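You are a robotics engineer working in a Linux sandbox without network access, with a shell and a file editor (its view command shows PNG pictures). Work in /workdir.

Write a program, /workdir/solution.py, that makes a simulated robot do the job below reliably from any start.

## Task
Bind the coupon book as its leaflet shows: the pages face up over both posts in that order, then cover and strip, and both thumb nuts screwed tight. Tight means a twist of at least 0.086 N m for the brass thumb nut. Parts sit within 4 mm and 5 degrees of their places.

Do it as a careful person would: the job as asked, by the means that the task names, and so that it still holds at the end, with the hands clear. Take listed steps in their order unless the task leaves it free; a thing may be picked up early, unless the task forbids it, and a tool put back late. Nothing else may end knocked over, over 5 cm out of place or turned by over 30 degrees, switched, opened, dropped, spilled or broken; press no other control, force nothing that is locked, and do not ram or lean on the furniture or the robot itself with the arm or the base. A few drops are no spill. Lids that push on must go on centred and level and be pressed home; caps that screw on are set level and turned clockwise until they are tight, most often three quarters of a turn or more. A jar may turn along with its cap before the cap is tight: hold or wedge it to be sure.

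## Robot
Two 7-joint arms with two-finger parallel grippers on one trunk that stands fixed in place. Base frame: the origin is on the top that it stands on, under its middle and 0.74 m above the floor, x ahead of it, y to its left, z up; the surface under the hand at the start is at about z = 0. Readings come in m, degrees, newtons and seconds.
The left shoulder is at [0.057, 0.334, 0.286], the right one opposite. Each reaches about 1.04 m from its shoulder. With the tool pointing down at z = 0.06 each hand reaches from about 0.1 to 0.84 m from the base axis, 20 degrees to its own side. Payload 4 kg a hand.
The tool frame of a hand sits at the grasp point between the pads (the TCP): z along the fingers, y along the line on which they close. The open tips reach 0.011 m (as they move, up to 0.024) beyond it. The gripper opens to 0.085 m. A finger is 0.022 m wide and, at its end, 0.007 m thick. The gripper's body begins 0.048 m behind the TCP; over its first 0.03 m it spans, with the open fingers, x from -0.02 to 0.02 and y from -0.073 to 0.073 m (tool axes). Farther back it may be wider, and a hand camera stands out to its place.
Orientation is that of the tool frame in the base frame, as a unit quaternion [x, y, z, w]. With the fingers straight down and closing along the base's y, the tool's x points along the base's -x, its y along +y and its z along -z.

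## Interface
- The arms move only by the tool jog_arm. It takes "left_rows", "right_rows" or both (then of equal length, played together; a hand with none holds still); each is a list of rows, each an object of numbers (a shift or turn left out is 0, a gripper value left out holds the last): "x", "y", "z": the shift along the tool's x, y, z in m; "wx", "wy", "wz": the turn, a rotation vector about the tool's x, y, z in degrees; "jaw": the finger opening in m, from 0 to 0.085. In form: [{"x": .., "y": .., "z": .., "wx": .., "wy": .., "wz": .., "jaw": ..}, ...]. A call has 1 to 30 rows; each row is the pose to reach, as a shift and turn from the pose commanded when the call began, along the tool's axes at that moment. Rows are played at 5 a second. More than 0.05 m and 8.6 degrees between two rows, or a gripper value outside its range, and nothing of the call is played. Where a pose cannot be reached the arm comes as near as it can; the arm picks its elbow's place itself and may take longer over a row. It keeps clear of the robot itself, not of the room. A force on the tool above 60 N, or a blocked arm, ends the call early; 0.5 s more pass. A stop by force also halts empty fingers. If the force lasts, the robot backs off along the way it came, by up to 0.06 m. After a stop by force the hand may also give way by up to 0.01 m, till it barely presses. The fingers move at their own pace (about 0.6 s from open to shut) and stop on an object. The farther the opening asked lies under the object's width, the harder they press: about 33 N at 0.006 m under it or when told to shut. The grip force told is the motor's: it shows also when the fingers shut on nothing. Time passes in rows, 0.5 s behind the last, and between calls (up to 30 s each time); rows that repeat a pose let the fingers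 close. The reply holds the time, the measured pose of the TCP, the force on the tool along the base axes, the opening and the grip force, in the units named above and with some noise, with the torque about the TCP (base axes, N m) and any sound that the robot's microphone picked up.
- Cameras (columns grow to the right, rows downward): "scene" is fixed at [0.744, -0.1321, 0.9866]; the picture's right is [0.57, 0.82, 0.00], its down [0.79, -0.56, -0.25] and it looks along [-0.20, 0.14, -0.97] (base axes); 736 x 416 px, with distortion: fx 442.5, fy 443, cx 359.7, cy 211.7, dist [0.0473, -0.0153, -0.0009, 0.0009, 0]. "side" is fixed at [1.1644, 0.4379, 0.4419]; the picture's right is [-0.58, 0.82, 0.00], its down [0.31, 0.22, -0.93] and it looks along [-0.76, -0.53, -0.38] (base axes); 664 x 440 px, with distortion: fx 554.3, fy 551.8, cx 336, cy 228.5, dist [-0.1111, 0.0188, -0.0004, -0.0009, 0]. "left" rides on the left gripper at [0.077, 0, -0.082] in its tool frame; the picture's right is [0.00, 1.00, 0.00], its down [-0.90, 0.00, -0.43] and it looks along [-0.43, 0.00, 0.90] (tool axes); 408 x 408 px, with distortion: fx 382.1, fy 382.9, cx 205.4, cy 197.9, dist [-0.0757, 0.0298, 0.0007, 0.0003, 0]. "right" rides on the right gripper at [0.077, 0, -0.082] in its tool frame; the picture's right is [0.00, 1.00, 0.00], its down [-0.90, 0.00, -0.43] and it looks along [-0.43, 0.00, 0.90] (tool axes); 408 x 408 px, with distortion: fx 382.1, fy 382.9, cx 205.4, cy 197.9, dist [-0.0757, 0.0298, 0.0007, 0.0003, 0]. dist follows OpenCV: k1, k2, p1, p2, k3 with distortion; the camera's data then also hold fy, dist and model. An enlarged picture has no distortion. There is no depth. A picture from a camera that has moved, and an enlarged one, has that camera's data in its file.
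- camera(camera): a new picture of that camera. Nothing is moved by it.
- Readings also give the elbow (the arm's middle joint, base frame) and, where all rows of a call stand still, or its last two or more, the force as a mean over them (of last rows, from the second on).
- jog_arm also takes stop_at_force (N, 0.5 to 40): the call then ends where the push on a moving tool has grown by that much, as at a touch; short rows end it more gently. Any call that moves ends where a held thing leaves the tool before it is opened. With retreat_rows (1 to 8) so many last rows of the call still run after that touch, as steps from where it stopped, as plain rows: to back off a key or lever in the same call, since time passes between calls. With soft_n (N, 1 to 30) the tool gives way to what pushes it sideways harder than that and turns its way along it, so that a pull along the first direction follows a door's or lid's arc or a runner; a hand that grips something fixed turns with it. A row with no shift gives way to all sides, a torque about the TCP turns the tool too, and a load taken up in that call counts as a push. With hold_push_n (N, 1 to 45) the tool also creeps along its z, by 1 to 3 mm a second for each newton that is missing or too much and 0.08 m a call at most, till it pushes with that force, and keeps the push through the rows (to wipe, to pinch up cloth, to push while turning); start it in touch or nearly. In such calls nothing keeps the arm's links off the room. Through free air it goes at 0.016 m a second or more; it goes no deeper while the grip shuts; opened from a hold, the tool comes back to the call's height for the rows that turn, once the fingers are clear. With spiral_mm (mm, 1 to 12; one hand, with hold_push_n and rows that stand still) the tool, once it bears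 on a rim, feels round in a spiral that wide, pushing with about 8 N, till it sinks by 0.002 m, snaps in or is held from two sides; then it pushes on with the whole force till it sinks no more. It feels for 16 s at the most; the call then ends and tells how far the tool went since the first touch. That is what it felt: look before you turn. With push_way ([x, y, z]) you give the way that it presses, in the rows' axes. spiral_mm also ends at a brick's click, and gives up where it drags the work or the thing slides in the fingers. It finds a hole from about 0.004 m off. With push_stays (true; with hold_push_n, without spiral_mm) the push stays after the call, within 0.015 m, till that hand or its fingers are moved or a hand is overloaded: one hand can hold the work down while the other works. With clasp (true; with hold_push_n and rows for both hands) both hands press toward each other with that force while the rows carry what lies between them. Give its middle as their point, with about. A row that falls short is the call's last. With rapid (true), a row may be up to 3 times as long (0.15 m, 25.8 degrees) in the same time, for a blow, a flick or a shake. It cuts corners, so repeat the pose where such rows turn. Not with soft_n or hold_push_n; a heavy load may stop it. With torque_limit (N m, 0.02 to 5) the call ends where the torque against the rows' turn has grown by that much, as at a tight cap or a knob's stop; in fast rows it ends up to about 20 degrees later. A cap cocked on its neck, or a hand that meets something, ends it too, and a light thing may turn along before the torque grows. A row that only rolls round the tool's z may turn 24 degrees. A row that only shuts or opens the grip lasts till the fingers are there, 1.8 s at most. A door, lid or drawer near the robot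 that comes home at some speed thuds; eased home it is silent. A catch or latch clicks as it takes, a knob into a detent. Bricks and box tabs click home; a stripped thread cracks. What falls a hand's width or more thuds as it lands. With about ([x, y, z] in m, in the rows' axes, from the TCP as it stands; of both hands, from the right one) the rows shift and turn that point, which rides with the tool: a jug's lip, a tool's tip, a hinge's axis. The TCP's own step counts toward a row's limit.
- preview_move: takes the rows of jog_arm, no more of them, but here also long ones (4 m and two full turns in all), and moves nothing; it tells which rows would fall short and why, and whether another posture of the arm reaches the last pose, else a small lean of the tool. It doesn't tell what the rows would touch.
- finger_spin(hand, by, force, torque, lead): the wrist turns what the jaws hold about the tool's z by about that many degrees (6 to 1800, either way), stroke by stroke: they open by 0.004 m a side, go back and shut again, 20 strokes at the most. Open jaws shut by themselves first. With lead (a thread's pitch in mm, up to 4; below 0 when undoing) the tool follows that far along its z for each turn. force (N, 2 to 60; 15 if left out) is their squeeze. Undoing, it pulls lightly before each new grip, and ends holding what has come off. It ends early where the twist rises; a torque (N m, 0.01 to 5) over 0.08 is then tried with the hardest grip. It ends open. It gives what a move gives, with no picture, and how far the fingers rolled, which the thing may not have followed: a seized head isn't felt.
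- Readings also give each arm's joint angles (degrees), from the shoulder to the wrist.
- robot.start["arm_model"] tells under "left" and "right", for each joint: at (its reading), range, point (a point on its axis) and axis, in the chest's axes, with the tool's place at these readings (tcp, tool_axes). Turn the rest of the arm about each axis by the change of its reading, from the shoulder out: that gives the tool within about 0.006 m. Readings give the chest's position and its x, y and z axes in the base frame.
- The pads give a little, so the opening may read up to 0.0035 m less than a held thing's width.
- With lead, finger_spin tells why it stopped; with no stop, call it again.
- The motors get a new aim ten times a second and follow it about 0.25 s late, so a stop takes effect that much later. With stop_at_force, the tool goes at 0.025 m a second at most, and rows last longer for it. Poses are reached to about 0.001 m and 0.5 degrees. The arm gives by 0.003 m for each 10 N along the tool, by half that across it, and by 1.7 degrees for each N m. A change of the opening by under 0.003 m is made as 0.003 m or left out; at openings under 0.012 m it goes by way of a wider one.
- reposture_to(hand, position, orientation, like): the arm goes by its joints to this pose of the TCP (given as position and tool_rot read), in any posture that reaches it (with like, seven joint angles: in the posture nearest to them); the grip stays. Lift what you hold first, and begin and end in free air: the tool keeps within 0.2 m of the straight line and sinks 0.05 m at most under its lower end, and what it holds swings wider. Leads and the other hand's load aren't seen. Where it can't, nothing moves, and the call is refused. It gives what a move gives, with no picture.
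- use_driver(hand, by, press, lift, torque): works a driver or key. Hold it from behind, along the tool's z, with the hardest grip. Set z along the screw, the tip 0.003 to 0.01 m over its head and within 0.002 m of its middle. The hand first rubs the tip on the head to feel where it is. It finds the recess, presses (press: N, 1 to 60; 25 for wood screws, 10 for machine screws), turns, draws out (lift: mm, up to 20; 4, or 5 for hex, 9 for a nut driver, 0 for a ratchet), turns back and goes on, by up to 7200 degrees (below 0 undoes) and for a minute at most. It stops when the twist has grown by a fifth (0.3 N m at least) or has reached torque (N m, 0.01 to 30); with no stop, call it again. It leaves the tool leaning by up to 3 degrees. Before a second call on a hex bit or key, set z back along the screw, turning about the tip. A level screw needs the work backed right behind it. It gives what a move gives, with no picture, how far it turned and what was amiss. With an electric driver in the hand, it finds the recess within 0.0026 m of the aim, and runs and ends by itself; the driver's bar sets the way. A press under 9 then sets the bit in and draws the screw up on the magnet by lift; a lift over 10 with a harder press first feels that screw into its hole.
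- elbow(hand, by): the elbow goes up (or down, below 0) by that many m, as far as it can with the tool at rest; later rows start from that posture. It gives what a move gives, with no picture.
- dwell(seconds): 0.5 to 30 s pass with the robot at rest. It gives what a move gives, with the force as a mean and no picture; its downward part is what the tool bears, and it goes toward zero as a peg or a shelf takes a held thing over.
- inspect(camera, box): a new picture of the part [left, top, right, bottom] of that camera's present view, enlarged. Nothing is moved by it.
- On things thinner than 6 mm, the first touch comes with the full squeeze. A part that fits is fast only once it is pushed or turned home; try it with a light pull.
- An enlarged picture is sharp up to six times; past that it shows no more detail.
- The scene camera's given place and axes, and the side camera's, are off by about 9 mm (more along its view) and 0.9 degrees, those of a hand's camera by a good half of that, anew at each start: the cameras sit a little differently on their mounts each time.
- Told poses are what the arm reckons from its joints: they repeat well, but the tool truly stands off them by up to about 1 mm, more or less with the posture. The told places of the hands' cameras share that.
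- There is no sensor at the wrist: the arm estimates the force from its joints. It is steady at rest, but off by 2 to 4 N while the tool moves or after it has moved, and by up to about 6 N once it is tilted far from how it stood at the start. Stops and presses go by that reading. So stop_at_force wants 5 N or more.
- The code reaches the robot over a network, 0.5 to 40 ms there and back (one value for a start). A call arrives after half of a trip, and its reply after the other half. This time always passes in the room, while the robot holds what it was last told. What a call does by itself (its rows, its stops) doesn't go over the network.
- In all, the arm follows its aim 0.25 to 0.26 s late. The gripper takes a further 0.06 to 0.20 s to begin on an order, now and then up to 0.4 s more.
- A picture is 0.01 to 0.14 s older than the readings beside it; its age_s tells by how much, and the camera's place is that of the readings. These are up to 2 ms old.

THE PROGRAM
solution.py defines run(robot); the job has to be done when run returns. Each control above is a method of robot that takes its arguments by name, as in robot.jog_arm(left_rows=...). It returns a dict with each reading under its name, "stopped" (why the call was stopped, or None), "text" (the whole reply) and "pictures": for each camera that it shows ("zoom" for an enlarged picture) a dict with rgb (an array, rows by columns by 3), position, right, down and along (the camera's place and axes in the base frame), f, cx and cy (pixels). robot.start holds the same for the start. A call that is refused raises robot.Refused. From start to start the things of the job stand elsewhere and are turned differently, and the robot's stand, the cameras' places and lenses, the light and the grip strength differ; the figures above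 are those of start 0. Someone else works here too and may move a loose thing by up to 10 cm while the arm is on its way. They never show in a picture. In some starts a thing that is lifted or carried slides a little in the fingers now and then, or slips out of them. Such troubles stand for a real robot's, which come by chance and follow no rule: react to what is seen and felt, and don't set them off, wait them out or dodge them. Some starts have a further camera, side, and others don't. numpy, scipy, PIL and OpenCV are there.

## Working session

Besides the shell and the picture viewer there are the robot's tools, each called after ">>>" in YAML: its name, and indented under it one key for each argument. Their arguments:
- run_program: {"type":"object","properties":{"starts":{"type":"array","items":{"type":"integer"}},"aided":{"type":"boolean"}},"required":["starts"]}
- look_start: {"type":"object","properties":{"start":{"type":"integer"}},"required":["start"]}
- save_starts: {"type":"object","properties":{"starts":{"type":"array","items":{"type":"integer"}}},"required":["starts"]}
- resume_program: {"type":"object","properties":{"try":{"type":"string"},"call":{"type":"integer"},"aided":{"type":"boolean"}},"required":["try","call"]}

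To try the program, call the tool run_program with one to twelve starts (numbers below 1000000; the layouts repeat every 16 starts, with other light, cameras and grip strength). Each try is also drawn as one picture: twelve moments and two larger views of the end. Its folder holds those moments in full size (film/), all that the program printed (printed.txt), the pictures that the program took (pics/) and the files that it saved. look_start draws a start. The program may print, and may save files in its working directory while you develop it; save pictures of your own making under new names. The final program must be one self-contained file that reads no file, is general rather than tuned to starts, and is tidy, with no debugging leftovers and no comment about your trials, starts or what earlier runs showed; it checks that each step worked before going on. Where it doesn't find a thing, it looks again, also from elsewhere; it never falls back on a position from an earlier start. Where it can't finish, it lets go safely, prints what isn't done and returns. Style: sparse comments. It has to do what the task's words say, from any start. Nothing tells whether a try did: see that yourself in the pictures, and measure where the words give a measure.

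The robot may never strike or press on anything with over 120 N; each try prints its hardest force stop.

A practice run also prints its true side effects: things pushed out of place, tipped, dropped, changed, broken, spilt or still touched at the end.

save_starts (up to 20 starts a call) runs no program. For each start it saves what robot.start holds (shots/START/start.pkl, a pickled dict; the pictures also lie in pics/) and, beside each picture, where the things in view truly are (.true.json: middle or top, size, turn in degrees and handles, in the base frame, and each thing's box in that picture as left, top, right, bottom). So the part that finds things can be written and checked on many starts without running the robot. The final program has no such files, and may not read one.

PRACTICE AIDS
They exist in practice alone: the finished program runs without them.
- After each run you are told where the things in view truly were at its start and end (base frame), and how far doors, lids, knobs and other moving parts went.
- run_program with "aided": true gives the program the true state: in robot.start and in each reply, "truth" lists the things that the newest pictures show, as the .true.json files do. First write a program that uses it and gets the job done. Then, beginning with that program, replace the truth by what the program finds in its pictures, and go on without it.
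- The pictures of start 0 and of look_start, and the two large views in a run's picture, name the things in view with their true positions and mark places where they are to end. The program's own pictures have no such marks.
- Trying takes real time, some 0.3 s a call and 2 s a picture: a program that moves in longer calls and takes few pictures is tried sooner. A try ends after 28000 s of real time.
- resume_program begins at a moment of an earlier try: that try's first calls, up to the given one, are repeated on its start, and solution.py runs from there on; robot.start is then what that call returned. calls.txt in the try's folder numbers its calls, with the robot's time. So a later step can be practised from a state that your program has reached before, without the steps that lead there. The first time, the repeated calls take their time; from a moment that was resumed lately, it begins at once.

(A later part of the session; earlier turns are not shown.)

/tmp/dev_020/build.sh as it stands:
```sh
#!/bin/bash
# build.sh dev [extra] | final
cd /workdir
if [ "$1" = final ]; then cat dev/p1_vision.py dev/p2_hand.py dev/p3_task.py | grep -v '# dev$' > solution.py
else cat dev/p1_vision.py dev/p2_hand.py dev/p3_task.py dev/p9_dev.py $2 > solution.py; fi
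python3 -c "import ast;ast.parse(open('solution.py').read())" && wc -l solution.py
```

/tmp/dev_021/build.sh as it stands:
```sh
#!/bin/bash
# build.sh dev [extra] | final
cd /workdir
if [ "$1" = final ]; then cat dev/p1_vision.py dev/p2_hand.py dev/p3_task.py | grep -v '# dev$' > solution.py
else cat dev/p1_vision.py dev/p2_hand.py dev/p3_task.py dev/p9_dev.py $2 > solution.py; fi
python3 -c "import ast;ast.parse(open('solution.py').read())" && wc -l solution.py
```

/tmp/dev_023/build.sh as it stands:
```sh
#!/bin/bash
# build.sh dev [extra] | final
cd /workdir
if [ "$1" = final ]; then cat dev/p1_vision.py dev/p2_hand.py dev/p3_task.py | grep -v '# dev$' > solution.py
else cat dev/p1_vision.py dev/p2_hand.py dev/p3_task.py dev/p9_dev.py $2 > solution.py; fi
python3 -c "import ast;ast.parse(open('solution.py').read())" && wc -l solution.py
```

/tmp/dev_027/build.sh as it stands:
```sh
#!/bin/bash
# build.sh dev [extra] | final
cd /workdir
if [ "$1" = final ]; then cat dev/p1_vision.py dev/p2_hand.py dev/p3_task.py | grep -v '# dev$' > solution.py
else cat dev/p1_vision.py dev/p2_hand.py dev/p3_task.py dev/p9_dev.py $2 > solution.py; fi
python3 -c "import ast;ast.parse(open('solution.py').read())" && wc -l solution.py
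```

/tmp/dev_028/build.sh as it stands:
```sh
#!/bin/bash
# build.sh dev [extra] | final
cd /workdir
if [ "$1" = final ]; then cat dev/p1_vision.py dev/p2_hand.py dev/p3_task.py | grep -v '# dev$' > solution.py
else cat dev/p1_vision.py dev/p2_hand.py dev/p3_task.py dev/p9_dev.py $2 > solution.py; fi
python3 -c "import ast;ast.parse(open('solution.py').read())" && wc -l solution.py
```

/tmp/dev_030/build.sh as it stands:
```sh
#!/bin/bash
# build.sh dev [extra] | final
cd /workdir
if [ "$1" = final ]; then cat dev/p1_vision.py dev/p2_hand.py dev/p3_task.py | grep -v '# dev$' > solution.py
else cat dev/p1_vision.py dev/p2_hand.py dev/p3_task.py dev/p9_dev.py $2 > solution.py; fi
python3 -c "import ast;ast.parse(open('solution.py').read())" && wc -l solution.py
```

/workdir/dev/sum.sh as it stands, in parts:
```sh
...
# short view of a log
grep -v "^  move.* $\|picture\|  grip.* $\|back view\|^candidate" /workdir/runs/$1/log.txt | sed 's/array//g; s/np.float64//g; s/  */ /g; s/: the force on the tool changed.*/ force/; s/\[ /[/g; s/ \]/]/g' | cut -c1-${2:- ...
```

View /workdir/runs/030_start1646/film.png

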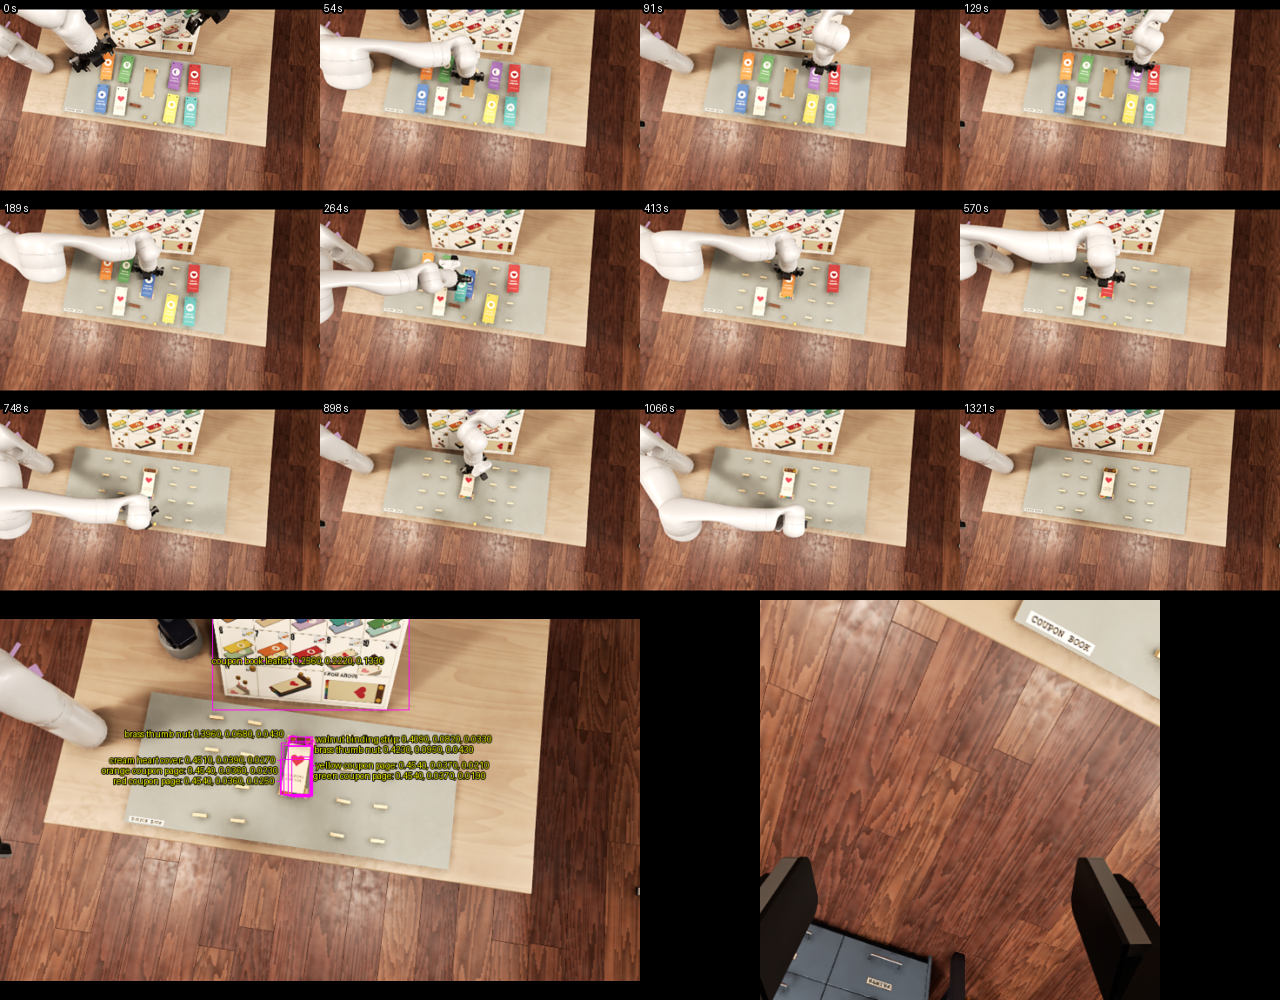

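```bash
cd /workdir; n=$(grep -n "^book" runs/030_start1646/log.txt | head -1 | cut -d: -f1); sed -n "1,$((n+25))p" runs/030_start1646/log.txt | sed 's/array//g; s/np.float64//g; s/  */ /g; s/\[ /[/g; s/ \]/]/g' | grep -v "^candidate\|preview\|picture\|back view" | tail -n +14 | cut -c1-200; ls runs/030_start1646/film | tail; grep -l "old order" shots/*/pics/*.true.json
```

```text
 move left [473.73 21.33 200.] miss [-0.28 0.19 -0.6] [-0.19 -0.17 0.11] F [2.6, -0.5, 1.2] jaw 0.085 0.0 q [7. 46. -58. 80. -142. -76. -21.] 66.0 
 move left [452.49 42.52 140.] miss [-1.11 0.43 -0.4] [-0.19 -0.17 0.11] F [3.3, -0.9, 0.0] jaw 0.085 0.0 q [4. 47. -57. 92. -138. -65. -26.] 67.5 
 move left [453.87 41.08 110.] miss [0.53 0.44 -0.21] [-0.31 0.35 -0.09] F [0.6, -0.8, 1.1] jaw 0.085 0.1 q [-0. 59. -72. 93. -122. -73. 43.] 72.4 
 move left [453.87 41.08 110.] miss [-0.93 -0.19 -0.] [0.14 -0.08 0.2] F [3.3, 0.7, -1.8] jaw 0.085 0.1 q [15. 42. -35. 93. -152. -54. -95.] 78.7 
 move left [432.48 5.83 110.] miss [-0.95 1. 0.09] [-0.36 0.03 0.11] F [2.1, 0.5, -0.7] jaw 0.085 0.1 q [10. 50. -55. 92. -135. -62. -32.] 83.0 
 move left [448.24 46.77 70.] miss [-0.69 1.21 -0.61] [-0.26 -0.02 0.26] F [3.4, 0.3, 0.0] jaw 0.085 0.0 q [6. 52. -53. 97. -132. -57. -31.] 85.9 
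mount left [-2.22 1.76 -6.81] [0.11 0.55 -0.29] [452.57 42.23 10.5] 135.211 0.76
 move left [504.96 170.05 130.] miss [-0.83 0.55 -0.4] [-0.26 -0.01 -0.05] F [1.2, -1.7, -2.6] jaw 0.085 0.1 q [-14. 48. -60. 95. -135. -64. -10.] 90.5 
sheet purple page [502.04 169.69 19.35] 133.279 0.26 0.866
grasp purple page [474.66 198.77 33.2] 133.279 0.26 room 6.746 roll 28.78 of 13 (0.056, 0.3, None)
 move left [474.71 198.72 49.2] miss [-1.02 1.25 -0.32] [-0.27 -0.37 -0.05] F [2.2, 0.0, 0.0] jaw 0.067 0.0 q [-15. 52. -53. 106. -127. -52. -17.] 93.8 
still there [0.14 -0.23 -0.24] 0.919
 move left [474.79 198.55 30.44] miss [-0.17 0.25 -0.04] [-0.27 -0.37 -0.2] F [2.0, -0.4, 1.7] jaw 0.067 0.0 q [-14. 53. -51. 107. -125. -50. -19.] 97.5 
 move left [474.8 198.54 33.2] miss [-0.19 0.11 0.2] [-0.27 -0.37 -0.05] F [1.8, -1.1, -2.0] jaw 0.067 0.0 q [-14. 53. -51. 106. -126. -50. -18.] 98.2 
 grip 0.05 -> 0.056 25.3 [1.8, -1.2, -1.8] 
 move left [474.8 198.54 48.2] miss [0.01 -0.4 -0.1] [-0.27 -0.37 -0.05] F [1.3, -0.2, -4.3] jaw 0.056 25.4 q [-15. 52. -53. 106. -127. -52. -17.] 100.6 
 move left [432.64 62.16 73.87] miss [-0.82 -5.06 1.19] [0.67 -0.16 1.77] F [2.9, 7.3, 1.6] jaw 0.056 30.6 q [4. 50. -52. 100. -132. -56. -33.] 104.2 
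 move left [432.64 62.16 85.] miss [1.34 -3.91 -0.11] [0.6 -0.01 1.67] F [8.4, 3.2, -4.9] jaw 0.056 30.2 q [4. 49. -53. 100. -133. -57. -32.] 107.2 
places [0. 0.56 0.61 0.78 0.82]
lay [474.61 198.97 33.4] 133.228 28.854 66.127
 move left [474.61 198.97 85.] miss [-0.03 0.13 0.5] [0.01 -0.26 0.36] F [1.8, -2.0, -1.6] jaw 0.056 30.5 q [-17. 48. -56. 105. -131. -56. -15.] 109.6 
 move left [474.61 198.97 93.4] miss [0.04 0.06 0.8] [-0.2 -0.17 -0.15] F [0.8, -0.4, -1.3] jaw 0.056 31.2 q [-18. 48. -57. 104. -132. -58. -13.] 110.3 
 move left [474.61 198.97 45.4] miss [-0.36 0.49 -0.41] [-0.3 -0.12 -0.15] F [0.2, -1.2, 0.1] jaw 0.046 0.1 q [-15. 52. -52. 106. -127. -51. -17.] 111.2 
 move left [474.61 198.97 27.4] miss [0.1 0.51 18.5] [-0.3 -0.12 -0.15] F [0.2, -0.6, -0.6] jaw 0.051 0.0 q [-15. 52. -53. 106. -127. -52. -17.] 112.7 stopped in row 1 (left hand): the held thing left
 move left [474.6 198.5 46.3] miss [0.01 -0. -0.4] [-0. -0. -0.] F [0.2, -0.6, -0.4] jaw 0.051 0.0 q [-15. 52. -53. 106. -127. -52. -17.] 113.4 
 grip 0.064 -> 0.065 0.0 [0.1, -0.8, -0.6] 
 move left [474.61 198.97 85.] miss [0.27 0.4 0.5] [0.05 0.11 -0.] F [0.4, -2.8, 1.3] jaw 0.065 0.0 q [-17. 48. -56. 105. -131. -55. -14.] 116.5 
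 move left [473.87 21.1 130.] miss [-0.12 0.11 -0.3] [-0.11 0.04 0.12] F [2.2, 1.7, -1.3] jaw 0.085 0.2 q [8. 50. -54. 86. -137. -67. -25.] 118.6 
book (([-0.82, -3.33]), (-0.025141909851231933))
 move left [502.04 169.69 130.] miss [0.25 -0.54 0.3] [-0.21 0.09 0.12] F [2.0, -0.6, -0.8] jaw 0.085 0.1 q [-14. 47. -58. 96. -136. -63. -12.] 121.8 
sheet purple page [506.83 172.63 19.22] 131.198 0.503 0.865
grasp purple page [480.42 202.62 33.] 131.198 0.503 room 6.751 roll 31.565 of 13 (0.056, 0.3, None)
 move left [480.35 202.5 49.] miss [-0.11 -0.03 -0.2] [-0.22 0.18 0.13] F [2.2, -0.8, 0.0] jaw 0.067 0.1 q [-15. 51. -52. 106. -127. -51. -15.] 125.0 
still there [-0.09 -0.46 -0.26] 0.911
 move left [480.34 202.18 30.24] miss [-0.14 -0.33 -0.04] [-0.11 0.13 0.13] F [1.3, -1.3, 0.4] jaw 0.067 0.0 q [-14. 53. -51. 107. -124. -49. -17.] 128.6 
 move left [480.33 202.16 33.] miss [-0.07 -0.29 0.6] [-0.11 0.13 0.13] F [1.6, -1.2, -0.7] jaw 0.067 0.0 q [-15. 53. -51. 107. -125. -49. -17.] 129.3 
 grip 0.05 -> 0.056 24.2 [1.1, -0.3, 0.2] 
 move left [480.33 202.16 48.] miss [-0.04 0.14 0.1] [-0.06 -0.02 0.13] F [1.6, -2.8, -2.8] jaw 0.056 23.7 q [-15. 52. -52. 106. -126. -51. -15.] 132.0 
 move left [431.97 58.31 74.47] miss [0.38 0.76 0.03] [-0.06 0.07 -0.09] F [0.9, -1.0, 1.3] jaw 0.056 23.7 q [4. 50. -53. 101. -132. -55. -33.] 135.7 
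held purple page [-40.07 -0.65 14.95] [0.64 0.42 0.05] 0.875 (0, 0, 0) was [-39.67 0. 14.59]
around back [-0.5 0.38 0.2] 0.023 0.801 (0, 0)
 move left [423.69 66.95 68.87] miss [-0.1 -0.4 0.02] [-0.08 -0.28 0.14] F [2.5, -0.8, -0.3] jaw 0.056 24.0 q [4. 49. -52. 103. -131. -53. -34.] 138.7 
 move left [423.69 66.95 65.87] miss [-0.17 -0.33 -0.07] [-0.08 -0.28 0.14] F [1.8, -0.9, -0.5] jaw 0.056 24.3 q [4. 50. -52. 104. -130. -53. -34.] 139.4 
 move left [423.69 66.95 63.37] miss [0.39 0.38 0.13] [-0.08 -0.28 0.14] F [2.8, -0.3, 0.1] jaw 0.056 23.7 q [5. 50. -52. 104. -130. -52. -35.] 140.1 
 move left [423.69 66.95 34.64] miss [0.18 -0.68 -0.34] [-0.01 0.19 0.15] F [1.8, -1.5, -0.8] jaw 0.056 24.0 q [6. 52. -49. 105. -127. -48. -37.] 143.7 
held purple page [-39.81 -0.71 14.89] [0.24 0.45 0.09] 0.816 (0, 0, 0) was [-40.07 -0.65 14.95]
sunk 26.219 holes [0.5 0.45]
 grip 0.066 -> 0.066 0.0 [1.8, -1.4, -0.8] 
 move left [423.36 66.88 59.63] miss [-0.05 -0.82 0.06] [-0.01 0.19 0.15] F [1.0, -0.5, -3.7] jaw 0.066 0.1 q [5. 50. -51. 104. -130. -51. -35.] 147.6 
02_91s.png
03_129s.png
04_189s.png
05_264s.png
06_413s.png
07_570s.png
08_748s.png
09_898s.png
10_1066s.png
11_1321s.png
```

```bash
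cd /workdir; dev/build.sh final; cmp solution.py /tmp/final_030.py && echo same; grep -n "note(\|watch(\|keep_picture\|pickle\|truth\|INJECT\|imwrite\|open(" solution.py
```

```text
1492 solution.py
same
```

>>> run_program:
  starts: [301212,412333,523454,634575,745687,856794,967908,178024,289136,390242,501350,612469]

```text
start 301212: the program ran to its end; ended at 987 s after 411 calls; force stops 0; side effects: none; picture: runs/031_start301212/film.png
truly, at the start (base frame, m): purple coupon page middle [0.389, 0.025, 0.019], turned 88.0 degrees; blue coupon page middle [0.555, -0.32, 0.019], turned 93.0 degrees; teal coupon page middle [0.556, 0.12, 0.019], turned 92.0 degrees; green coupon page middle [0.388, -0.225, 0.019], turned 87.0 degrees; yellow coupon page middle [0.556, 0.025, 0.019], turned 87.0 degrees; orange coupon page middle [0.388, -0.32, 0.019], turned 92.0 degrees; red coupon page middle [0.389, 0.12, 0.019], turned 93.0 degrees; cream heart cover middle [0.552, -0.225, 0.02], turned 92.0 degrees; walnut binding strip middle [0.617, -0.042, 0.013], turned -8.0 degrees; brass thumb nut middle [0.621, -0.392, 0.015], turned -2.0 degrees; brass thumb nut middle [0.543, -0.158, 0.015], turned -108.0 degrees; coupon book back middle [0.44, -0.1, 0.027], turned 90.0 degrees; coupon book board middle [0.47, -0.1, 0.009], turned 90.0 degrees; coupon book leaflet middle [0.176, -0.064, 0.133], turned 90.0 degrees
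truly, at the end (base frame, m): purple coupon page middle [0.445, -0.1, 0.013], turned 90.0 degrees; blue coupon page middle [0.445, -0.1, 0.015], turned 90.0 degrees; teal coupon page middle [0.445, -0.101, 0.017], turned 90.0 degrees; green coupon page middle [0.445, -0.101, 0.019], turned 90.0 degrees; yellow coupon page middle [0.445, -0.1, 0.021], turned 90.0 degrees; orange coupon page middle [0.444, -0.101, 0.023], turned 90.0 degrees; red coupon page middle [0.444, -0.101, 0.025], turned 90.0 degrees; cream heart cover middle [0.44, -0.101, 0.027], turned 90.0 degrees; walnut binding strip middle [0.381, -0.101, 0.033], turned -90.0 degrees; brass thumb nut middle [0.381, -0.12, 0.043], turned -39.0 degrees; brass thumb nut middle [0.38, -0.082, 0.043], turned -146.0 degrees

start 412333: the program ran to its end; ended at 482 s after 306 calls; force stops 0; side effects: none; picture: runs/031_start412333/film.png
truly, at the start (base frame, m): purple coupon page middle [0.504, 0.167, 0.019], turned 43.0 degrees; blue coupon page middle [0.379, -0.195, 0.019], turned 48.0 degrees; teal coupon page middle [0.69, 0.116, 0.019], turned 47.0 degrees; green coupon page middle [0.328, -0.01, 0.019], turned 42.0 degrees; yellow coupon page middle [0.622, 0.049, 0.019], turned 42.0 degrees; orange coupon page middle [0.261, -0.077, 0.019], turned 47.0 degrees; red coupon page middle [0.572, 0.235, 0.019], turned 48.0 degrees; cream heart cover middle [0.443, -0.125, 0.02], turned 47.0 degrees; walnut binding strip middle [0.515, -0.065, 0.013], turned -123.0 degrees; brass thumb nut middle [0.294, -0.231, 0.015], turned 116.0 degrees; brass thumb nut middle [0.578, -0.081, 0.015], turned 41.0 degrees; coupon book leaflet middle [0.275, 0.237, 0.133], turned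 40.0 degrees; coupon book back middle [0.453, 0.042, 0.027], turned 45.0 degrees; coupon book board middle [0.474, 0.021, 0.009], turned 45.0 degrees
truly, at the end (base frame, m): purple coupon page middle [0.456, 0.039, 0.013], turned 45.0 degrees; blue coupon page middle [0.457, 0.04, 0.015], turned 45.0 degrees; teal coupon page middle [0.455, 0.04, 0.017], turned 45.0 degrees; green coupon page middle [0.456, 0.04, 0.019], turned 45.0 degrees; yellow coupon page middle [0.456, 0.04, 0.021], turned 45.0 degrees; orange coupon page middle [0.28, -0.065, 0.018], turned 48.0 degrees; red coupon page middle [0.572, 0.235, 0.019], turned 48.0 degrees; cream heart cover middle [0.443, -0.125, 0.02], turned 47.0 degrees; walnut binding strip middle [0.515, -0.065, 0.013], turned -123.0 degrees; brass thumb nut middle [0.294, -0.231, 0.015], turned 116.0 degrees; brass thumb nut middle [0.578, -0.081, 0.015], turned 41.0 degrees; coupon book leaflet middle [0.275, 0.237, 0.133], turned 40.0 degrees; old order card middle [-0.025, 0.548, 0.161], turned 48.0 degrees
Stopped: the orange page would not go over the posts
Not bound: orange page, red page, cover, strip, nut, nut

start 523454: the program ran to its end; ended at 1042 s after 447 calls; force stops 0; side effects: none; picture: runs/031_start523454/film.png
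truly, at the start (base frame, m): purple coupon page middle [0.504, 0.167, 0.019], turned 43.0 degrees; blue coupon page middle [0.379, -0.195, 0.019], turned 48.0 degrees; teal coupon page middle [0.69, 0.116, 0.019], turned 47.0 degrees; green coupon page middle [0.328, -0.01, 0.019], turned 42.0 degrees; yellow coupon page middle [0.622, 0.049, 0.019], turned 42.0 degrees; orange coupon page middle [0.261, -0.077, 0.019], turned 47.0 degrees; red coupon page middle [0.572, 0.235, 0.019], turned 48.0 degrees; cream heart cover middle [0.443, -0.125, 0.02], turned 47.0 degrees; walnut binding strip middle [0.503, -0.081, 0.013], turned -140.0 degrees; brass thumb nut middle [0.634, -0.054, 0.015], turned -11.0 degrees; brass thumb nut middle [0.576, -0.078, 0.015], turned 130.0 degrees; coupon book leaflet middle [0.256, 0.222, 0.133], turned 48.0 degrees; coupon book board middle [0.474, 0.021, 0.009], turned 45.0 degrees; coupon book back middle [0.453, 0.042, 0.027], turned 45.0 degrees
truly, at the end (base frame, m): purple coupon page middle [0.455, 0.041, 0.013], turned 45.0 degrees; blue coupon page middle [0.454, 0.04, 0.015], turned 45.0 degrees; teal coupon page middle [0.454, 0.04, 0.017], turned 45.0 degrees; green coupon page middle [0.455, 0.04, 0.019], turned 45.0 degrees; yellow coupon page middle [0.454, 0.04, 0.021], turned 45.0 degrees; orange coupon page middle [0.455, 0.041, 0.023], turned 45.0 degrees; red coupon page middle [0.455, 0.041, 0.025], turned 45.0 degrees; cream heart cover middle [0.452, 0.043, 0.027], turned 45.0 degrees; walnut binding strip middle [0.41, 0.086, 0.033], turned 45.0 degrees; brass thumb nut middle [0.397, 0.072, 0.043], turned -122.0 degrees; brass thumb nut middle [0.424, 0.099, 0.043], turned 19.0 degrees; coupon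 book leaflet middle [0.256, 0.222, 0.133], turned 48.0 degrees

start 634575: the program ran to its end; ended at 36 s after 8 calls; force stops 0; side effects: none; picture: runs/031_start634575/film.png
truly, at the start (base frame, m): purple coupon page middle [0.389, 0.225, 0.019], turned 88.0 degrees; blue coupon page middle [0.555, -0.12, 0.019], turned 93.0 degrees; teal coupon page middle [0.556, 0.32, 0.019], turned 92.0 degrees; green coupon page middle [0.388, -0.025, 0.019], turned 87.0 degrees; yellow coupon page middle [0.556, 0.225, 0.019], turned 87.0 degrees; orange coupon page middle [0.388, -0.12, 0.019], turned 92.0 degrees; red coupon page middle [0.389, 0.32, 0.019], turned 93.0 degrees; cream heart cover middle [0.552, -0.025, 0.02], turned 92.0 degrees; walnut binding strip middle [0.657, 0.073, 0.008], turned -85.0 degrees; brass thumb nut middle [0.656, -0.011, 0.007], turned 86.0 degrees; brass thumb nut middle [0.57, 0.168, 0.015], turned -98.0 degrees; coupon book leaflet middle [0.178, 0.017, 0.133], turned 94.0 degrees; coupon book back middle [0.44, 0.1, 0.027], turned 90.0 degrees; coupon book board middle [0.47, 0.1, 0.009], turned 90.0 degrees
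truly, at the end (base frame, m): purple coupon page middle [0.389, 0.225, 0.019], turned 88.0 degrees; blue coupon page middle [0.555, -0.12, 0.019], turned 93.0 degrees; teal coupon page middle [0.556, 0.32, 0.019], turned 92.0 degrees; green coupon page middle [0.388, -0.025, 0.019], turned 87.0 degrees; yellow coupon page middle [0.556, 0.225, 0.019], turned 87.0 degrees; orange coupon page middle [0.388, -0.12, 0.019], turned 92.0 degrees; red coupon page middle [0.389, 0.32, 0.019], turned 93.0 degrees; cream heart cover middle [0.552, -0.025, 0.02], turned 92.0 degrees; walnut binding strip middle [0.657, 0.073, 0.008], turned -85.0 degrees; brass thumb nut middle [0.656, -0.011, 0.007], turned 86.0 degrees; brass thumb nut middle [0.57, 0.168, 0.015], turned -98.0 degrees
Stopped: the back with its posts was not found
Not bound: purple page, blue page, teal page, green page, yellow page, orange page, red page, cover, strip, nut, nut

start 745687: the program ran to its end; ended at 1070 s after 469 calls; force stops 0; side effects: none; picture: runs/031_start745687/film.png
truly, at the start (base frame, m): purple coupon page middle [0.328, 0.01, 0.019], turned 133.0 degrees; blue coupon page middle [0.69, -0.116, 0.019], turned 138.0 degrees; teal coupon page middle [0.379, 0.195, 0.019], turned 137.0 degrees; green coupon page middle [0.505, -0.167, 0.019], turned 132.0 degrees; yellow coupon page middle [0.446, 0.128, 0.019], turned 132.0 degrees; orange coupon page middle [0.572, -0.234, 0.019], turned 137.0 degrees; red coupon page middle [0.26, 0.077, 0.019], turned 138.0 degrees; cream heart cover middle [0.62, -0.051, 0.02], turned 137.0 degrees; walnut binding strip middle [0.527, 0.085, 0.013], turned 83.0 degrees; brass thumb nut middle [0.762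, -0.119, 0.015], turned -37.0 degrees; brass thumb nut middle [0.573, -0.019, 0.015], turned 95.0 degrees; coupon book leaflet middle [0.26, -0.226, 0.133], turned 133.0 degrees; coupon book back middle [0.453, -0.042, 0.027], turned 135.0 degrees; coupon book board middle [0.474, -0.021, 0.009], turned 135.0 degrees
truly, at the end (base frame, m): purple coupon page middle [0.455, -0.04, 0.013], turned 135.0 degrees; blue coupon page middle [0.455, -0.04, 0.015], turned 135.0 degrees; teal coupon page middle [0.455, -0.039, 0.017], turned 135.0 degrees; green coupon page middle [0.455, -0.04, 0.019], turned 134.0 degrees; yellow coupon page middle [0.455, -0.04, 0.021], turned 135.0 degrees; orange coupon page middle [0.455, -0.04, 0.023], turned 135.0 degrees; red coupon page middle [0.454, -0.04, 0.025], turned 135.0 degrees; cream heart cover middle [0.452, -0.042, 0.027], turned 135.0 degrees; walnut binding strip middle [0.41, -0.085, 0.033], turned 135.0 degrees; brass thumb nut middle [0.423, -0.098, 0.043], turned 92.0 degrees; brass thumb nut middle [0.396, -0.071, 0.043], turned 82.0 degrees; coupon book leaflet middle [0.26, -0.226, 0.133], turned 133.0 degrees

start 856794: the program ran to its end; ended at 1065 s after 439 calls; force stops 0; side effects: none; picture: runs/031_start856794/film.png
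truly, at the start (base frame, m): purple coupon page middle [0.504, 0.167, 0.019], turned 43.0 degrees; blue coupon page middle [0.379, -0.195, 0.019], turned 48.0 degrees; teal coupon page middle [0.69, 0.116, 0.019], turned 47.0 degrees; green coupon page middle [0.328, -0.01, 0.019], turned 42.0 degrees; yellow coupon page middle [0.622, 0.049, 0.019], turned 42.0 degrees; orange coupon page middle [0.261, -0.077, 0.019], turned 47.0 degrees; red coupon page middle [0.572, 0.235, 0.019], turned 48.0 degrees; cream heart cover middle [0.443, -0.125, 0.02], turned 47.0 degrees; walnut binding strip middle [0.549, -0.141, 0.013], turned 153.0 degrees; brass thumb nut middle [0.602, -0.035, 0.015], turned -38.0 degrees; brass thumb nut middle [0.606, -0.102, 0.007], turned 42.0 degrees; coupon book leaflet middle [0.225, 0.252, 0.133], turned 44.0 degrees; coupon book back middle [0.453, 0.042, 0.027], turned 45.0 degrees; coupon book board middle [0.474, 0.021, 0.009], turned 45.0 degrees
truly, at the end (base frame, m): purple coupon page middle [0.456, 0.04, 0.013], turned 45.0 degrees; blue coupon page middle [0.456, 0.04, 0.015], turned 45.0 degrees; teal coupon page middle [0.456, 0.041, 0.017], turned 45.0 degrees; green coupon page middle [0.456, 0.041, 0.019], turned 45.0 degrees; yellow coupon page middle [0.456, 0.041, 0.021], turned 45.0 degrees; orange coupon page middle [0.455, 0.04, 0.023], turned 45.0 degrees; red coupon page middle [0.456, 0.04, 0.025], turned 45.0 degrees; cream heart cover middle [0.453, 0.043, 0.027], turned 45.0 degrees; walnut binding strip middle [0.411, 0.086, 0.033], turned 45.0 degrees; brass thumb nut middle [0.424, 0.099, 0.043], turned -143.0 degrees; brass thumb nut middle [0.397, 0.072, 0.043], turned -70.0 degrees; coupon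 book leaflet middle [0.225, 0.252, 0.133], turned 44.0 degrees; old order card middle [-0.025, 0.548, 0.161], turned 48.0 degrees

start 967908: the program ran to its end; ended at 1035 s after 433 calls; force stops 0; side effects: none; picture: runs/031_start967908/film.png
truly, at the start (base frame, m): purple coupon page middle [0.328, 0.009, 0.019], turned 133.0 degrees; blue coupon page middle [0.69, -0.116, 0.019], turned 138.0 degrees; teal coupon page middle [0.379, 0.195, 0.019], turned 137.0 degrees; green coupon page middle [0.505, -0.167, 0.019], turned 132.0 degrees; yellow coupon page middle [0.446, 0.127, 0.019], turned 132.0 degrees; orange coupon page middle [0.572, -0.234, 0.019], turned 137.0 degrees; red coupon page middle [0.26, 0.077, 0.019], turned 138.0 degrees; cream heart cover middle [0.62, -0.052, 0.02], turned 137.0 degrees; walnut binding strip middle [0.566, 0.033, 0.013], turned 59.0 degrees; brass thumb nut middle [0.553, 0.099, 0.015], turned -169.0 degrees; brass thumb nut middle [0.695, 0.011, 0.006], turned 146.0 degrees; coupon book back middle [0.453, -0.042, 0.027], turned 135.0 degrees; coupon book leaflet middle [0.241, -0.183, 0.133], turned 135.0 degrees; coupon book board middle [0.474, -0.021, 0.009], turned 135.0 degrees
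truly, at the end (base frame, m): purple coupon page middle [0.455, -0.04, 0.013], turned 134.0 degrees; blue coupon page middle [0.455, -0.041, 0.015], turned 134.0 degrees; teal coupon page middle [0.454, -0.04, 0.017], turned 134.0 degrees; green coupon page middle [0.455, -0.041, 0.019], turned 134.0 degrees; yellow coupon page middle [0.455, -0.04, 0.021], turned 134.0 degrees; orange coupon page middle [0.455, -0.041, 0.023], turned 134.0 degrees; red coupon page middle [0.455, -0.041, 0.025], turned 134.0 degrees; cream heart cover middle [0.453, -0.044, 0.027], turned 134.0 degrees; walnut binding strip middle [0.409, -0.085, 0.033], turned 134.0 degrees; brass thumb nut middle [0.396, -0.071, 0.043], turned -93.0 degrees; brass thumb nut middle [0.423, -0.098, 0.043], turned 83.0 degrees; coupon book leaflet middle [0.241, -0.183, 0.133], turned 135.0 degrees

start 178024: the program ran to its end; ended at 971 s after 407 calls; force stops 0; side effects: none; picture: runs/031_start178024/film.png
truly, at the start (base frame, m): purple coupon page middle [0.389, 0.225, 0.019], turned 88.0 degrees; blue coupon page middle [0.555, -0.12, 0.019], turned 93.0 degrees; teal coupon page middle [0.556, 0.32, 0.019], turned 92.0 degrees; green coupon page middle [0.388, -0.025, 0.019], turned 87.0 degrees; yellow coupon page middle [0.556, 0.225, 0.019], turned 87.0 degrees; orange coupon page middle [0.388, -0.12, 0.019], turned 92.0 degrees; red coupon page middle [0.389, 0.32, 0.019], turned 93.0 degrees; cream heart cover middle [0.552, -0.025, 0.02], turned 92.0 degrees; walnut binding strip middle [0.59, 0.046, 0.013], turned -41.0 degrees; brass thumb nut middle [0.529, 0.052, 0.015], turned 95.0 degrees; brass thumb nut middle [0.653, 0.213, 0.006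], turned 167.0 degrees; coupon book back middle [0.44, 0.1, 0.027], turned 90.0 degrees; coupon book board middle [0.47, 0.1, 0.009], turned 90.0 degrees; coupon book leaflet middle [0.17, 0.034, 0.133], turned 89.0 degrees
truly, at the end (base frame, m): purple coupon page middle [0.443, 0.1, 0.013], turned 90.0 degrees; blue coupon page middle [0.443, 0.099, 0.015], turned 90.0 degrees; teal coupon page middle [0.443, 0.098, 0.017], turned 90.0 degrees; green coupon page middle [0.443, 0.1, 0.019], turned 91.0 degrees; yellow coupon page middle [0.443, 0.099, 0.021], turned 91.0 degrees; orange coupon page middle [0.443, 0.099, 0.023], turned 90.0 degrees; red coupon page middle [0.443, 0.099, 0.025], turned 91.0 degrees; cream heart cover middle [0.439, 0.099, 0.027], turned 90.0 degrees; walnut binding strip middle [0.379, 0.098, 0.033], turned 90.0 degrees; brass thumb nut middle [0.379, 0.118, 0.043], turned 123.0 degrees; brass thumb nut middle [0.38, 0.08, 0.043], turned 149.0 degrees

start 289136: the program ran to its end; ended at 1024 s after 419 calls; force stops 0; side effects: none; picture: runs/031_start289136/film.png
truly, at the start (base frame, m): purple coupon page middle [0.504, 0.167, 0.019], turned 43.0 degrees; blue coupon page middle [0.379, -0.195, 0.019], turned 48.0 degrees; teal coupon page middle [0.69, 0.116, 0.019], turned 47.0 degrees; green coupon page middle [0.328, -0.01, 0.019], turned 42.0 degrees; yellow coupon page middle [0.622, 0.049, 0.019], turned 42.0 degrees; orange coupon page middle [0.261, -0.077, 0.019], turned 47.0 degrees; red coupon page middle [0.572, 0.235, 0.019], turned 48.0 degrees; cream heart cover middle [0.443, -0.125, 0.02], turned 47.0 degrees; walnut binding strip middle [0.553, -0.109, 0.013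], turned -66.0 degrees; brass thumb nut middle [0.488, -0.071, 0.015], turned 95.0 degrees; brass thumb nut middle [0.533, -0.013, 0.015], turned -31.0 degrees; coupon book leaflet middle [0.284, 0.242, 0.133], turned 47.0 degrees; coupon book board middle [0.474, 0.021, 0.009], turned 45.0 degrees; coupon book back middle [0.453, 0.042, 0.027], turned 45.0 degrees
truly, at the end (base frame, m): purple coupon page middle [0.455, 0.041, 0.013], turned 45.0 degrees; blue coupon page middle [0.456, 0.041, 0.015], turned 45.0 degrees; teal coupon page middle [0.456, 0.041, 0.017], turned 45.0 degrees; green coupon page middle [0.456, 0.041, 0.019], turned 45.0 degrees; yellow coupon page middle [0.455, 0.04, 0.021], turned 45.0 degrees; orange coupon page middle [0.455, 0.041, 0.023], turned 45.0 degrees; red coupon page middle [0.455, 0.041, 0.025], turned 45.0 degrees; cream heart cover middle [0.453, 0.043, 0.027], turned 44.0 degrees; walnut binding strip middle [0.41, 0.086, 0.033], turned -135.0 degrees; brass thumb nut middle [0.397, 0.072, 0.043], turned -18.0 degrees; brass thumb nut middle [0.424, 0.099, 0.043], turned 139.0 degrees; coupon book leaflet middle [0.284, 0.242, 0.133], turned 47.0 degrees

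start 390242: the program ran to its end; ended at 952 s after 404 calls; force stops 0; side effects: none; picture: runs/031_start390242/film.png
truly, at the start (base frame, m): purple coupon page middle [0.389, 0.225, 0.019], turned 88.0 degrees; blue coupon page middle [0.555, -0.12, 0.019], turned 93.0 degrees; teal coupon page middle [0.556, 0.32, 0.019], turned 92.0 degrees; green coupon page middle [0.388, -0.025, 0.019], turned 87.0 degrees; yellow coupon page middle [0.556, 0.225, 0.019], turned 87.0 degrees; orange coupon page middle [0.388, -0.12, 0.019], turned 92.0 degrees; red coupon page middle [0.389, 0.32, 0.019], turned 93.0 degrees; cream heart cover middle [0.552, -0.025, 0.02], turned 92.0 degrees; walnut binding strip middle [0.628, 0.089, 0.013], turned 73.0 degrees; brass thumb nut middle [0.543, 0.127, 0.015], turned -4.0 degrees; brass thumb nut middle [0.564, 0.41, 0.015], turned 165.0 degrees; coupon book leaflet middle [0.176, 0.037, 0.133], turned 95.0 degrees; coupon book back middle [0.44, 0.1, 0.027], turned 90.0 degrees; coupon book board middle [0.47, 0.1, 0.009], turned 90.0 degrees
truly, at the end (base frame, m): purple coupon page middle [0.444, 0.1, 0.013], turned 90.0 degrees; blue coupon page middle [0.444, 0.099, 0.015], turned 89.0 degrees; teal coupon page middle [0.445, 0.099, 0.017], turned 90.0 degrees; green coupon page middle [0.444, 0.099, 0.019], turned 90.0 degrees; yellow coupon page middle [0.444, 0.1, 0.021], turned 90.0 degrees; orange coupon page middle [0.444, 0.099, 0.023], turned 90.0 degrees; red coupon page middle [0.444, 0.099, 0.025], turned 90.0 degrees; cream heart cover middle [0.441, 0.099, 0.027], turned 90.0 degrees; walnut binding strip middle [0.381, 0.099, 0.033], turned 90.0 degrees; brass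 thumb nut middle [0.38, 0.118, 0.043], turned 5.0 degrees; brass thumb nut middle [0.381, 0.08, 0.043], turned 148.0 degrees

start 501350: the program ran to its end; ended at 1033 s after 428 calls; force stops 0; side effects: none; picture: runs/031_start501350/film.png
truly, at the start (base frame, m): purple coupon page middle [0.504, 0.167, 0.019], turned 43.0 degrees; blue coupon page middle [0.379, -0.195, 0.019], turned 48.0 degrees; teal coupon page middle [0.69, 0.116, 0.019], turned 47.0 degrees; green coupon page middle [0.328, -0.01, 0.019], turned 42.0 degrees; yellow coupon page middle [0.622, 0.049, 0.019], turned 42.0 degrees; orange coupon page middle [0.261, -0.077, 0.019], turned 47.0 degrees; red coupon page middle [0.572, 0.235, 0.019], turned 48.0 degrees; cream heart cover middle [0.443, -0.125, 0.02], turned 47.0 degrees; walnut binding strip middle [0.511, -0.05, 0.013], turned -121.0 degrees; brass thumb nut middle [0.581, 0.0, 0.015], turned -134.0 degrees; brass thumb nut middle [0.547, -0.132, 0.015], turned -14.0 degrees; coupon book leaflet middle [0.238, 0.19, 0.133], turned 44.0 degrees; coupon book back middle [0.453, 0.042, 0.027], turned 45.0 degrees; coupon book board middle [0.474, 0.021, 0.009], turned 45.0 degrees
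truly, at the end (base frame, m): purple coupon page middle [0.455, 0.041, 0.013], turned 45.0 degrees; blue coupon page middle [0.456, 0.042, 0.015], turned 46.0 degrees; teal coupon page middle [0.455, 0.041, 0.017], turned 45.0 degrees; green coupon page middle [0.454, 0.041, 0.019], turned 45.0 degrees; yellow coupon page middle [0.455, 0.041, 0.021], turned 46.0 degrees; orange coupon page middle [0.455, 0.041, 0.023], turned 45.0 degrees; red coupon page middle [0.455, 0.041, 0.025], turned 45.0 degrees; cream heart cover middle [0.453, 0.044, 0.027], turned 45.0 degrees; walnut binding strip middle [0.41, 0.087, 0.033], turned -135.0 degrees; brass thumb nut middle [0.397, 0.072, 0.043], turned 125.0 degrees; brass thumb nut middle [0.424, 0.099, 0.043], turned -111.0 degrees; coupon book leaflet middle [0.238, 0.19, 0.133], turned 44.0 degrees

start 612469: the program ran to its end; ended at 1101 s after 487 calls; force stops 0; side effects: none; picture: runs/031_start612469/film.png
truly, at the start (base frame, m): purple coupon page middle [0.504, 0.167, 0.019], turned 43.0 degrees; blue coupon page middle [0.379, -0.195, 0.019], turned 48.0 degrees; teal coupon page middle [0.69, 0.116, 0.019], turned 47.0 degrees; green coupon page middle [0.328, -0.01, 0.019], turned 42.0 degrees; yellow coupon page middle [0.622, 0.049, 0.019], turned 42.0 degrees; orange coupon page middle [0.261, -0.077, 0.019], turned 47.0 degrees; red coupon page middle [0.572, 0.235, 0.019], turned 48.0 degrees; cream heart cover middle [0.443, -0.125, 0.02], turned 47.0 degrees; walnut binding strip middle [0.601, -0.104, 0.008], turned 48.0 degrees; brass thumb nut middle [0.383, -0.281, 0.015], turned -104.0 degrees; brass thumb nut middle [0.462, -0.068, 0.015], turned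 109.0 degrees; coupon book board middle [0.474, 0.021, 0.009], turned 45.0 degrees; coupon book back middle [0.453, 0.042, 0.027], turned 45.0 degrees; coupon book leaflet middle [0.269, 0.238, 0.133], turned 48.0 degrees
truly, at the end (base frame, m): purple coupon page middle [0.455, 0.041, 0.013], turned 45.0 degrees; blue coupon page middle [0.455, 0.041, 0.015], turned 45.0 degrees; teal coupon page middle [0.455, 0.041, 0.017], turned 45.0 degrees; green coupon page middle [0.455, 0.041, 0.019], turned 45.0 degrees; yellow coupon page middle [0.455, 0.041, 0.021], turned 45.0 degrees; orange coupon page middle [0.455, 0.04, 0.023], turned 45.0 degrees; red coupon page middle [0.455, 0.041, 0.025], turned 45.0 degrees; cream heart cover middle [0.452, 0.043, 0.027], turned 45.0 degrees; walnut binding strip middle [0.41, 0.086, 0.033], turned -135.0 degrees; brass thumb nut middle [0.397, 0.072, 0.043], turned 157.0 degrees; brass thumb nut middle [0.424, 0.099, 0.043], turned 4.0 degrees; coupon book leaflet middle [0.269, 0.238, 0.133], turned 48.0 degrees
```

```bash
cd /workdir; ls runs/031_start634575 runs/031_start634575/pics; cat runs/031_start634575/calls.txt; ls runs/031_start412333/pics | wc -l; sed -n '150,310p' runs/031_start412333/calls.txt | cut -c1-110 | awk '{printf "%s | ", $0} NR%3==0 {print ""}' | head -60
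```

```text
runs/031_start634575:
calls.txt
film
film.png
pics
printed.txt
solution.py

runs/031_start634575/pics:
000_left.json
000_left.png
000_right.json
000_right.png
000_scene.json
000_scene.png
000_side.json
000_side.png
009_zoom.json
009_zoom.png
010_zoom.json
010_zoom.png
1 1.8 s jog_arm
2 17.6 s reposture_to
3 18.4 s jog_arm
4 20.5 s jog_arm
5 34.4 s reposture_to
6 35.1 s jog_arm
7 35.1 s inspect
8 35.5 s inspect
146
150 243.8 s dwell | 151 243.8 s inspect | 152 246.3 s jog_arm | 
153 247.1 s jog_arm | 154 248.0 s jog_arm | 155 249.5 s jog_arm | 
156 253.2 s jog_arm | 157 254.2 s dwell | 158 254.2 s inspect | 
159 254.2 s inspect | 160 256.0 s jog_arm | 161 256.7 s jog_arm | 
162 257.4 s jog_arm | 163 260.4 s jog_arm | 164 261.4 s dwell | 
165 261.4 s inspect | 166 262.3 s jog_arm | 167 264.0 s jog_arm | 
168 264.9 s jog_arm | 169 266.0 s dwell | 170 266.0 s inspect | 
171 273.2 s jog_arm | 172 278.0 s jog_arm | 173 280.6 s jog_arm | 
174 281.6 s dwell | 175 281.6 s inspect | 176 284.0 s jog_arm | 
177 285.0 s dwell | 178 285.0 s inspect | 179 288.3 s jog_arm | 
180 289.0 s jog_arm | 181 290.0 s jog_arm | 182 291.5 s jog_arm | 
183 293.8 s jog_arm | 184 295.9 s jog_arm | 185 296.9 s dwell | 
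186 296.9 s inspect | 187 298.7 s jog_arm | 188 299.7 s dwell | 
189 299.7 s inspect | 190 300.9 s jog_arm | 191 301.9 s dwell | 
192 301.9 s inspect | 193 304.6 s jog_arm | 194 305.6 s dwell | 
195 305.6 s inspect | 196 307.6 s jog_arm | 197 308.6 s dwell | 
198 308.6 s inspect | 199 311.4 s jog_arm | 200 312.4 s dwell | 
201 312.4 s inspect | 202 315.9 s jog_arm | 203 316.6 s jog_arm | 
204 317.7 s jog_arm | 205 318.6 s jog_arm | 206 320.3 s jog_arm | 
207 322.4 s jog_arm | 208 323.4 s dwell | 209 323.4 s inspect | 
210 326.2 s jog_arm | 211 327.2 s dwell | 212 327.2 s inspect | 
213 329.7 s jog_arm | 214 330.4 s jog_arm | 215 331.3 s jog_arm | 
216 332.4 s jog_arm | 217 334.1 s jog_arm | 218 336.2 s jog_arm | 
219 337.2 s dwell | 220 337.2 s inspect | 221 339.8 s jog_arm | 
222 340.8 s dwell | 223 340.8 s inspect | 224 344.2 s jog_arm | 
225 344.9 s jog_arm | 226 346.1 s jog_arm | 227 346.9 s jog_arm | 
228 348.7 s jog_arm | 229 349.4 s jog_arm | 230 355.8 s jog_arm | 
231 360.1 s jog_arm | 232 362.4 s jog_arm | 233 363.5 s dwell | 
234 363.5 s inspect | 235 366.0 s jog_arm | 236 367.0 s dwell | 
237 367.1 s inspect | 238 370.2 s jog_arm | 239 370.9 s jog_arm | 
240 372.7 s jog_arm | 241 373.7 s dwell | 242 373.7 s inspect | 
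243 376.1 s jog_arm | 244 377.1 s dwell | 245 377.1 s inspect | 
246 380.2 s jog_arm | 247 380.9 s jog_arm | 248 382.4 s jog_arm | 
249 388.6 s jog_arm | 250 393.1 s jog_arm | 251 395.4 s jog_arm | 
252 396.4 s dwell | 253 396.4 s inspect | 254 398.8 s jog_arm | 
255 399.8 s dwell | 256 399.8 s inspect | 257 402.0 s jog_arm | 
258 402.8 s jog_arm | 259 404.7 s jog_arm | 260 405.7 s dwell | 
261 405.7 s inspect | 262 407.8 s jog_arm | 263 408.8 s dwell | 
264 408.8 s inspect | 265 411.2 s jog_arm | 266 411.9 s jog_arm | 
267 413.4 s jog_arm | 268 419.7 s jog_arm | 269 424.1 s jog_arm | 
270 426.4 s jog_arm | 271 427.4 s dwell | 272 427.4 s inspect | 
273 429.7 s jog_arm | 274 430.7 s dwell | 275 430.7 s inspect | 
276 432.8 s jog_arm | 277 433.5 s jog_arm | 278 435.4 s jog_arm | 
279 436.4 s dwell | 280 436.4 s inspect | 281 438.7 s jog_arm | 
282 439.7 s dwell | 283 439.7 s inspect | 284 442.6 s jog_arm | 
285 443.4 s jog_arm | 286 445.0 s jog_arm | 287 451.1 s jog_arm | 
288 455.8 s jog_arm | 289 458.1 s jog_arm | 290 459.1 s dwell | 
291 459.1 s inspect | 292 461.2 s jog_arm | 293 462.2 s dwell | 
294 462.3 s inspect | 295 464.5 s jog_arm | 296 465.2 s jog_arm | 
297 466.9 s jog_arm | 298 467.9 s dwell | 299 467.9 s inspect | 
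300 470.3 s jog_arm | 301 471.3 s dwell | 302 471.3 s inspect | 
303 473.7 s jog_arm | 304 474.4 s jog_arm | 305 475.9 s jog_arm | 
306 482.4 s jog_arm | 
```

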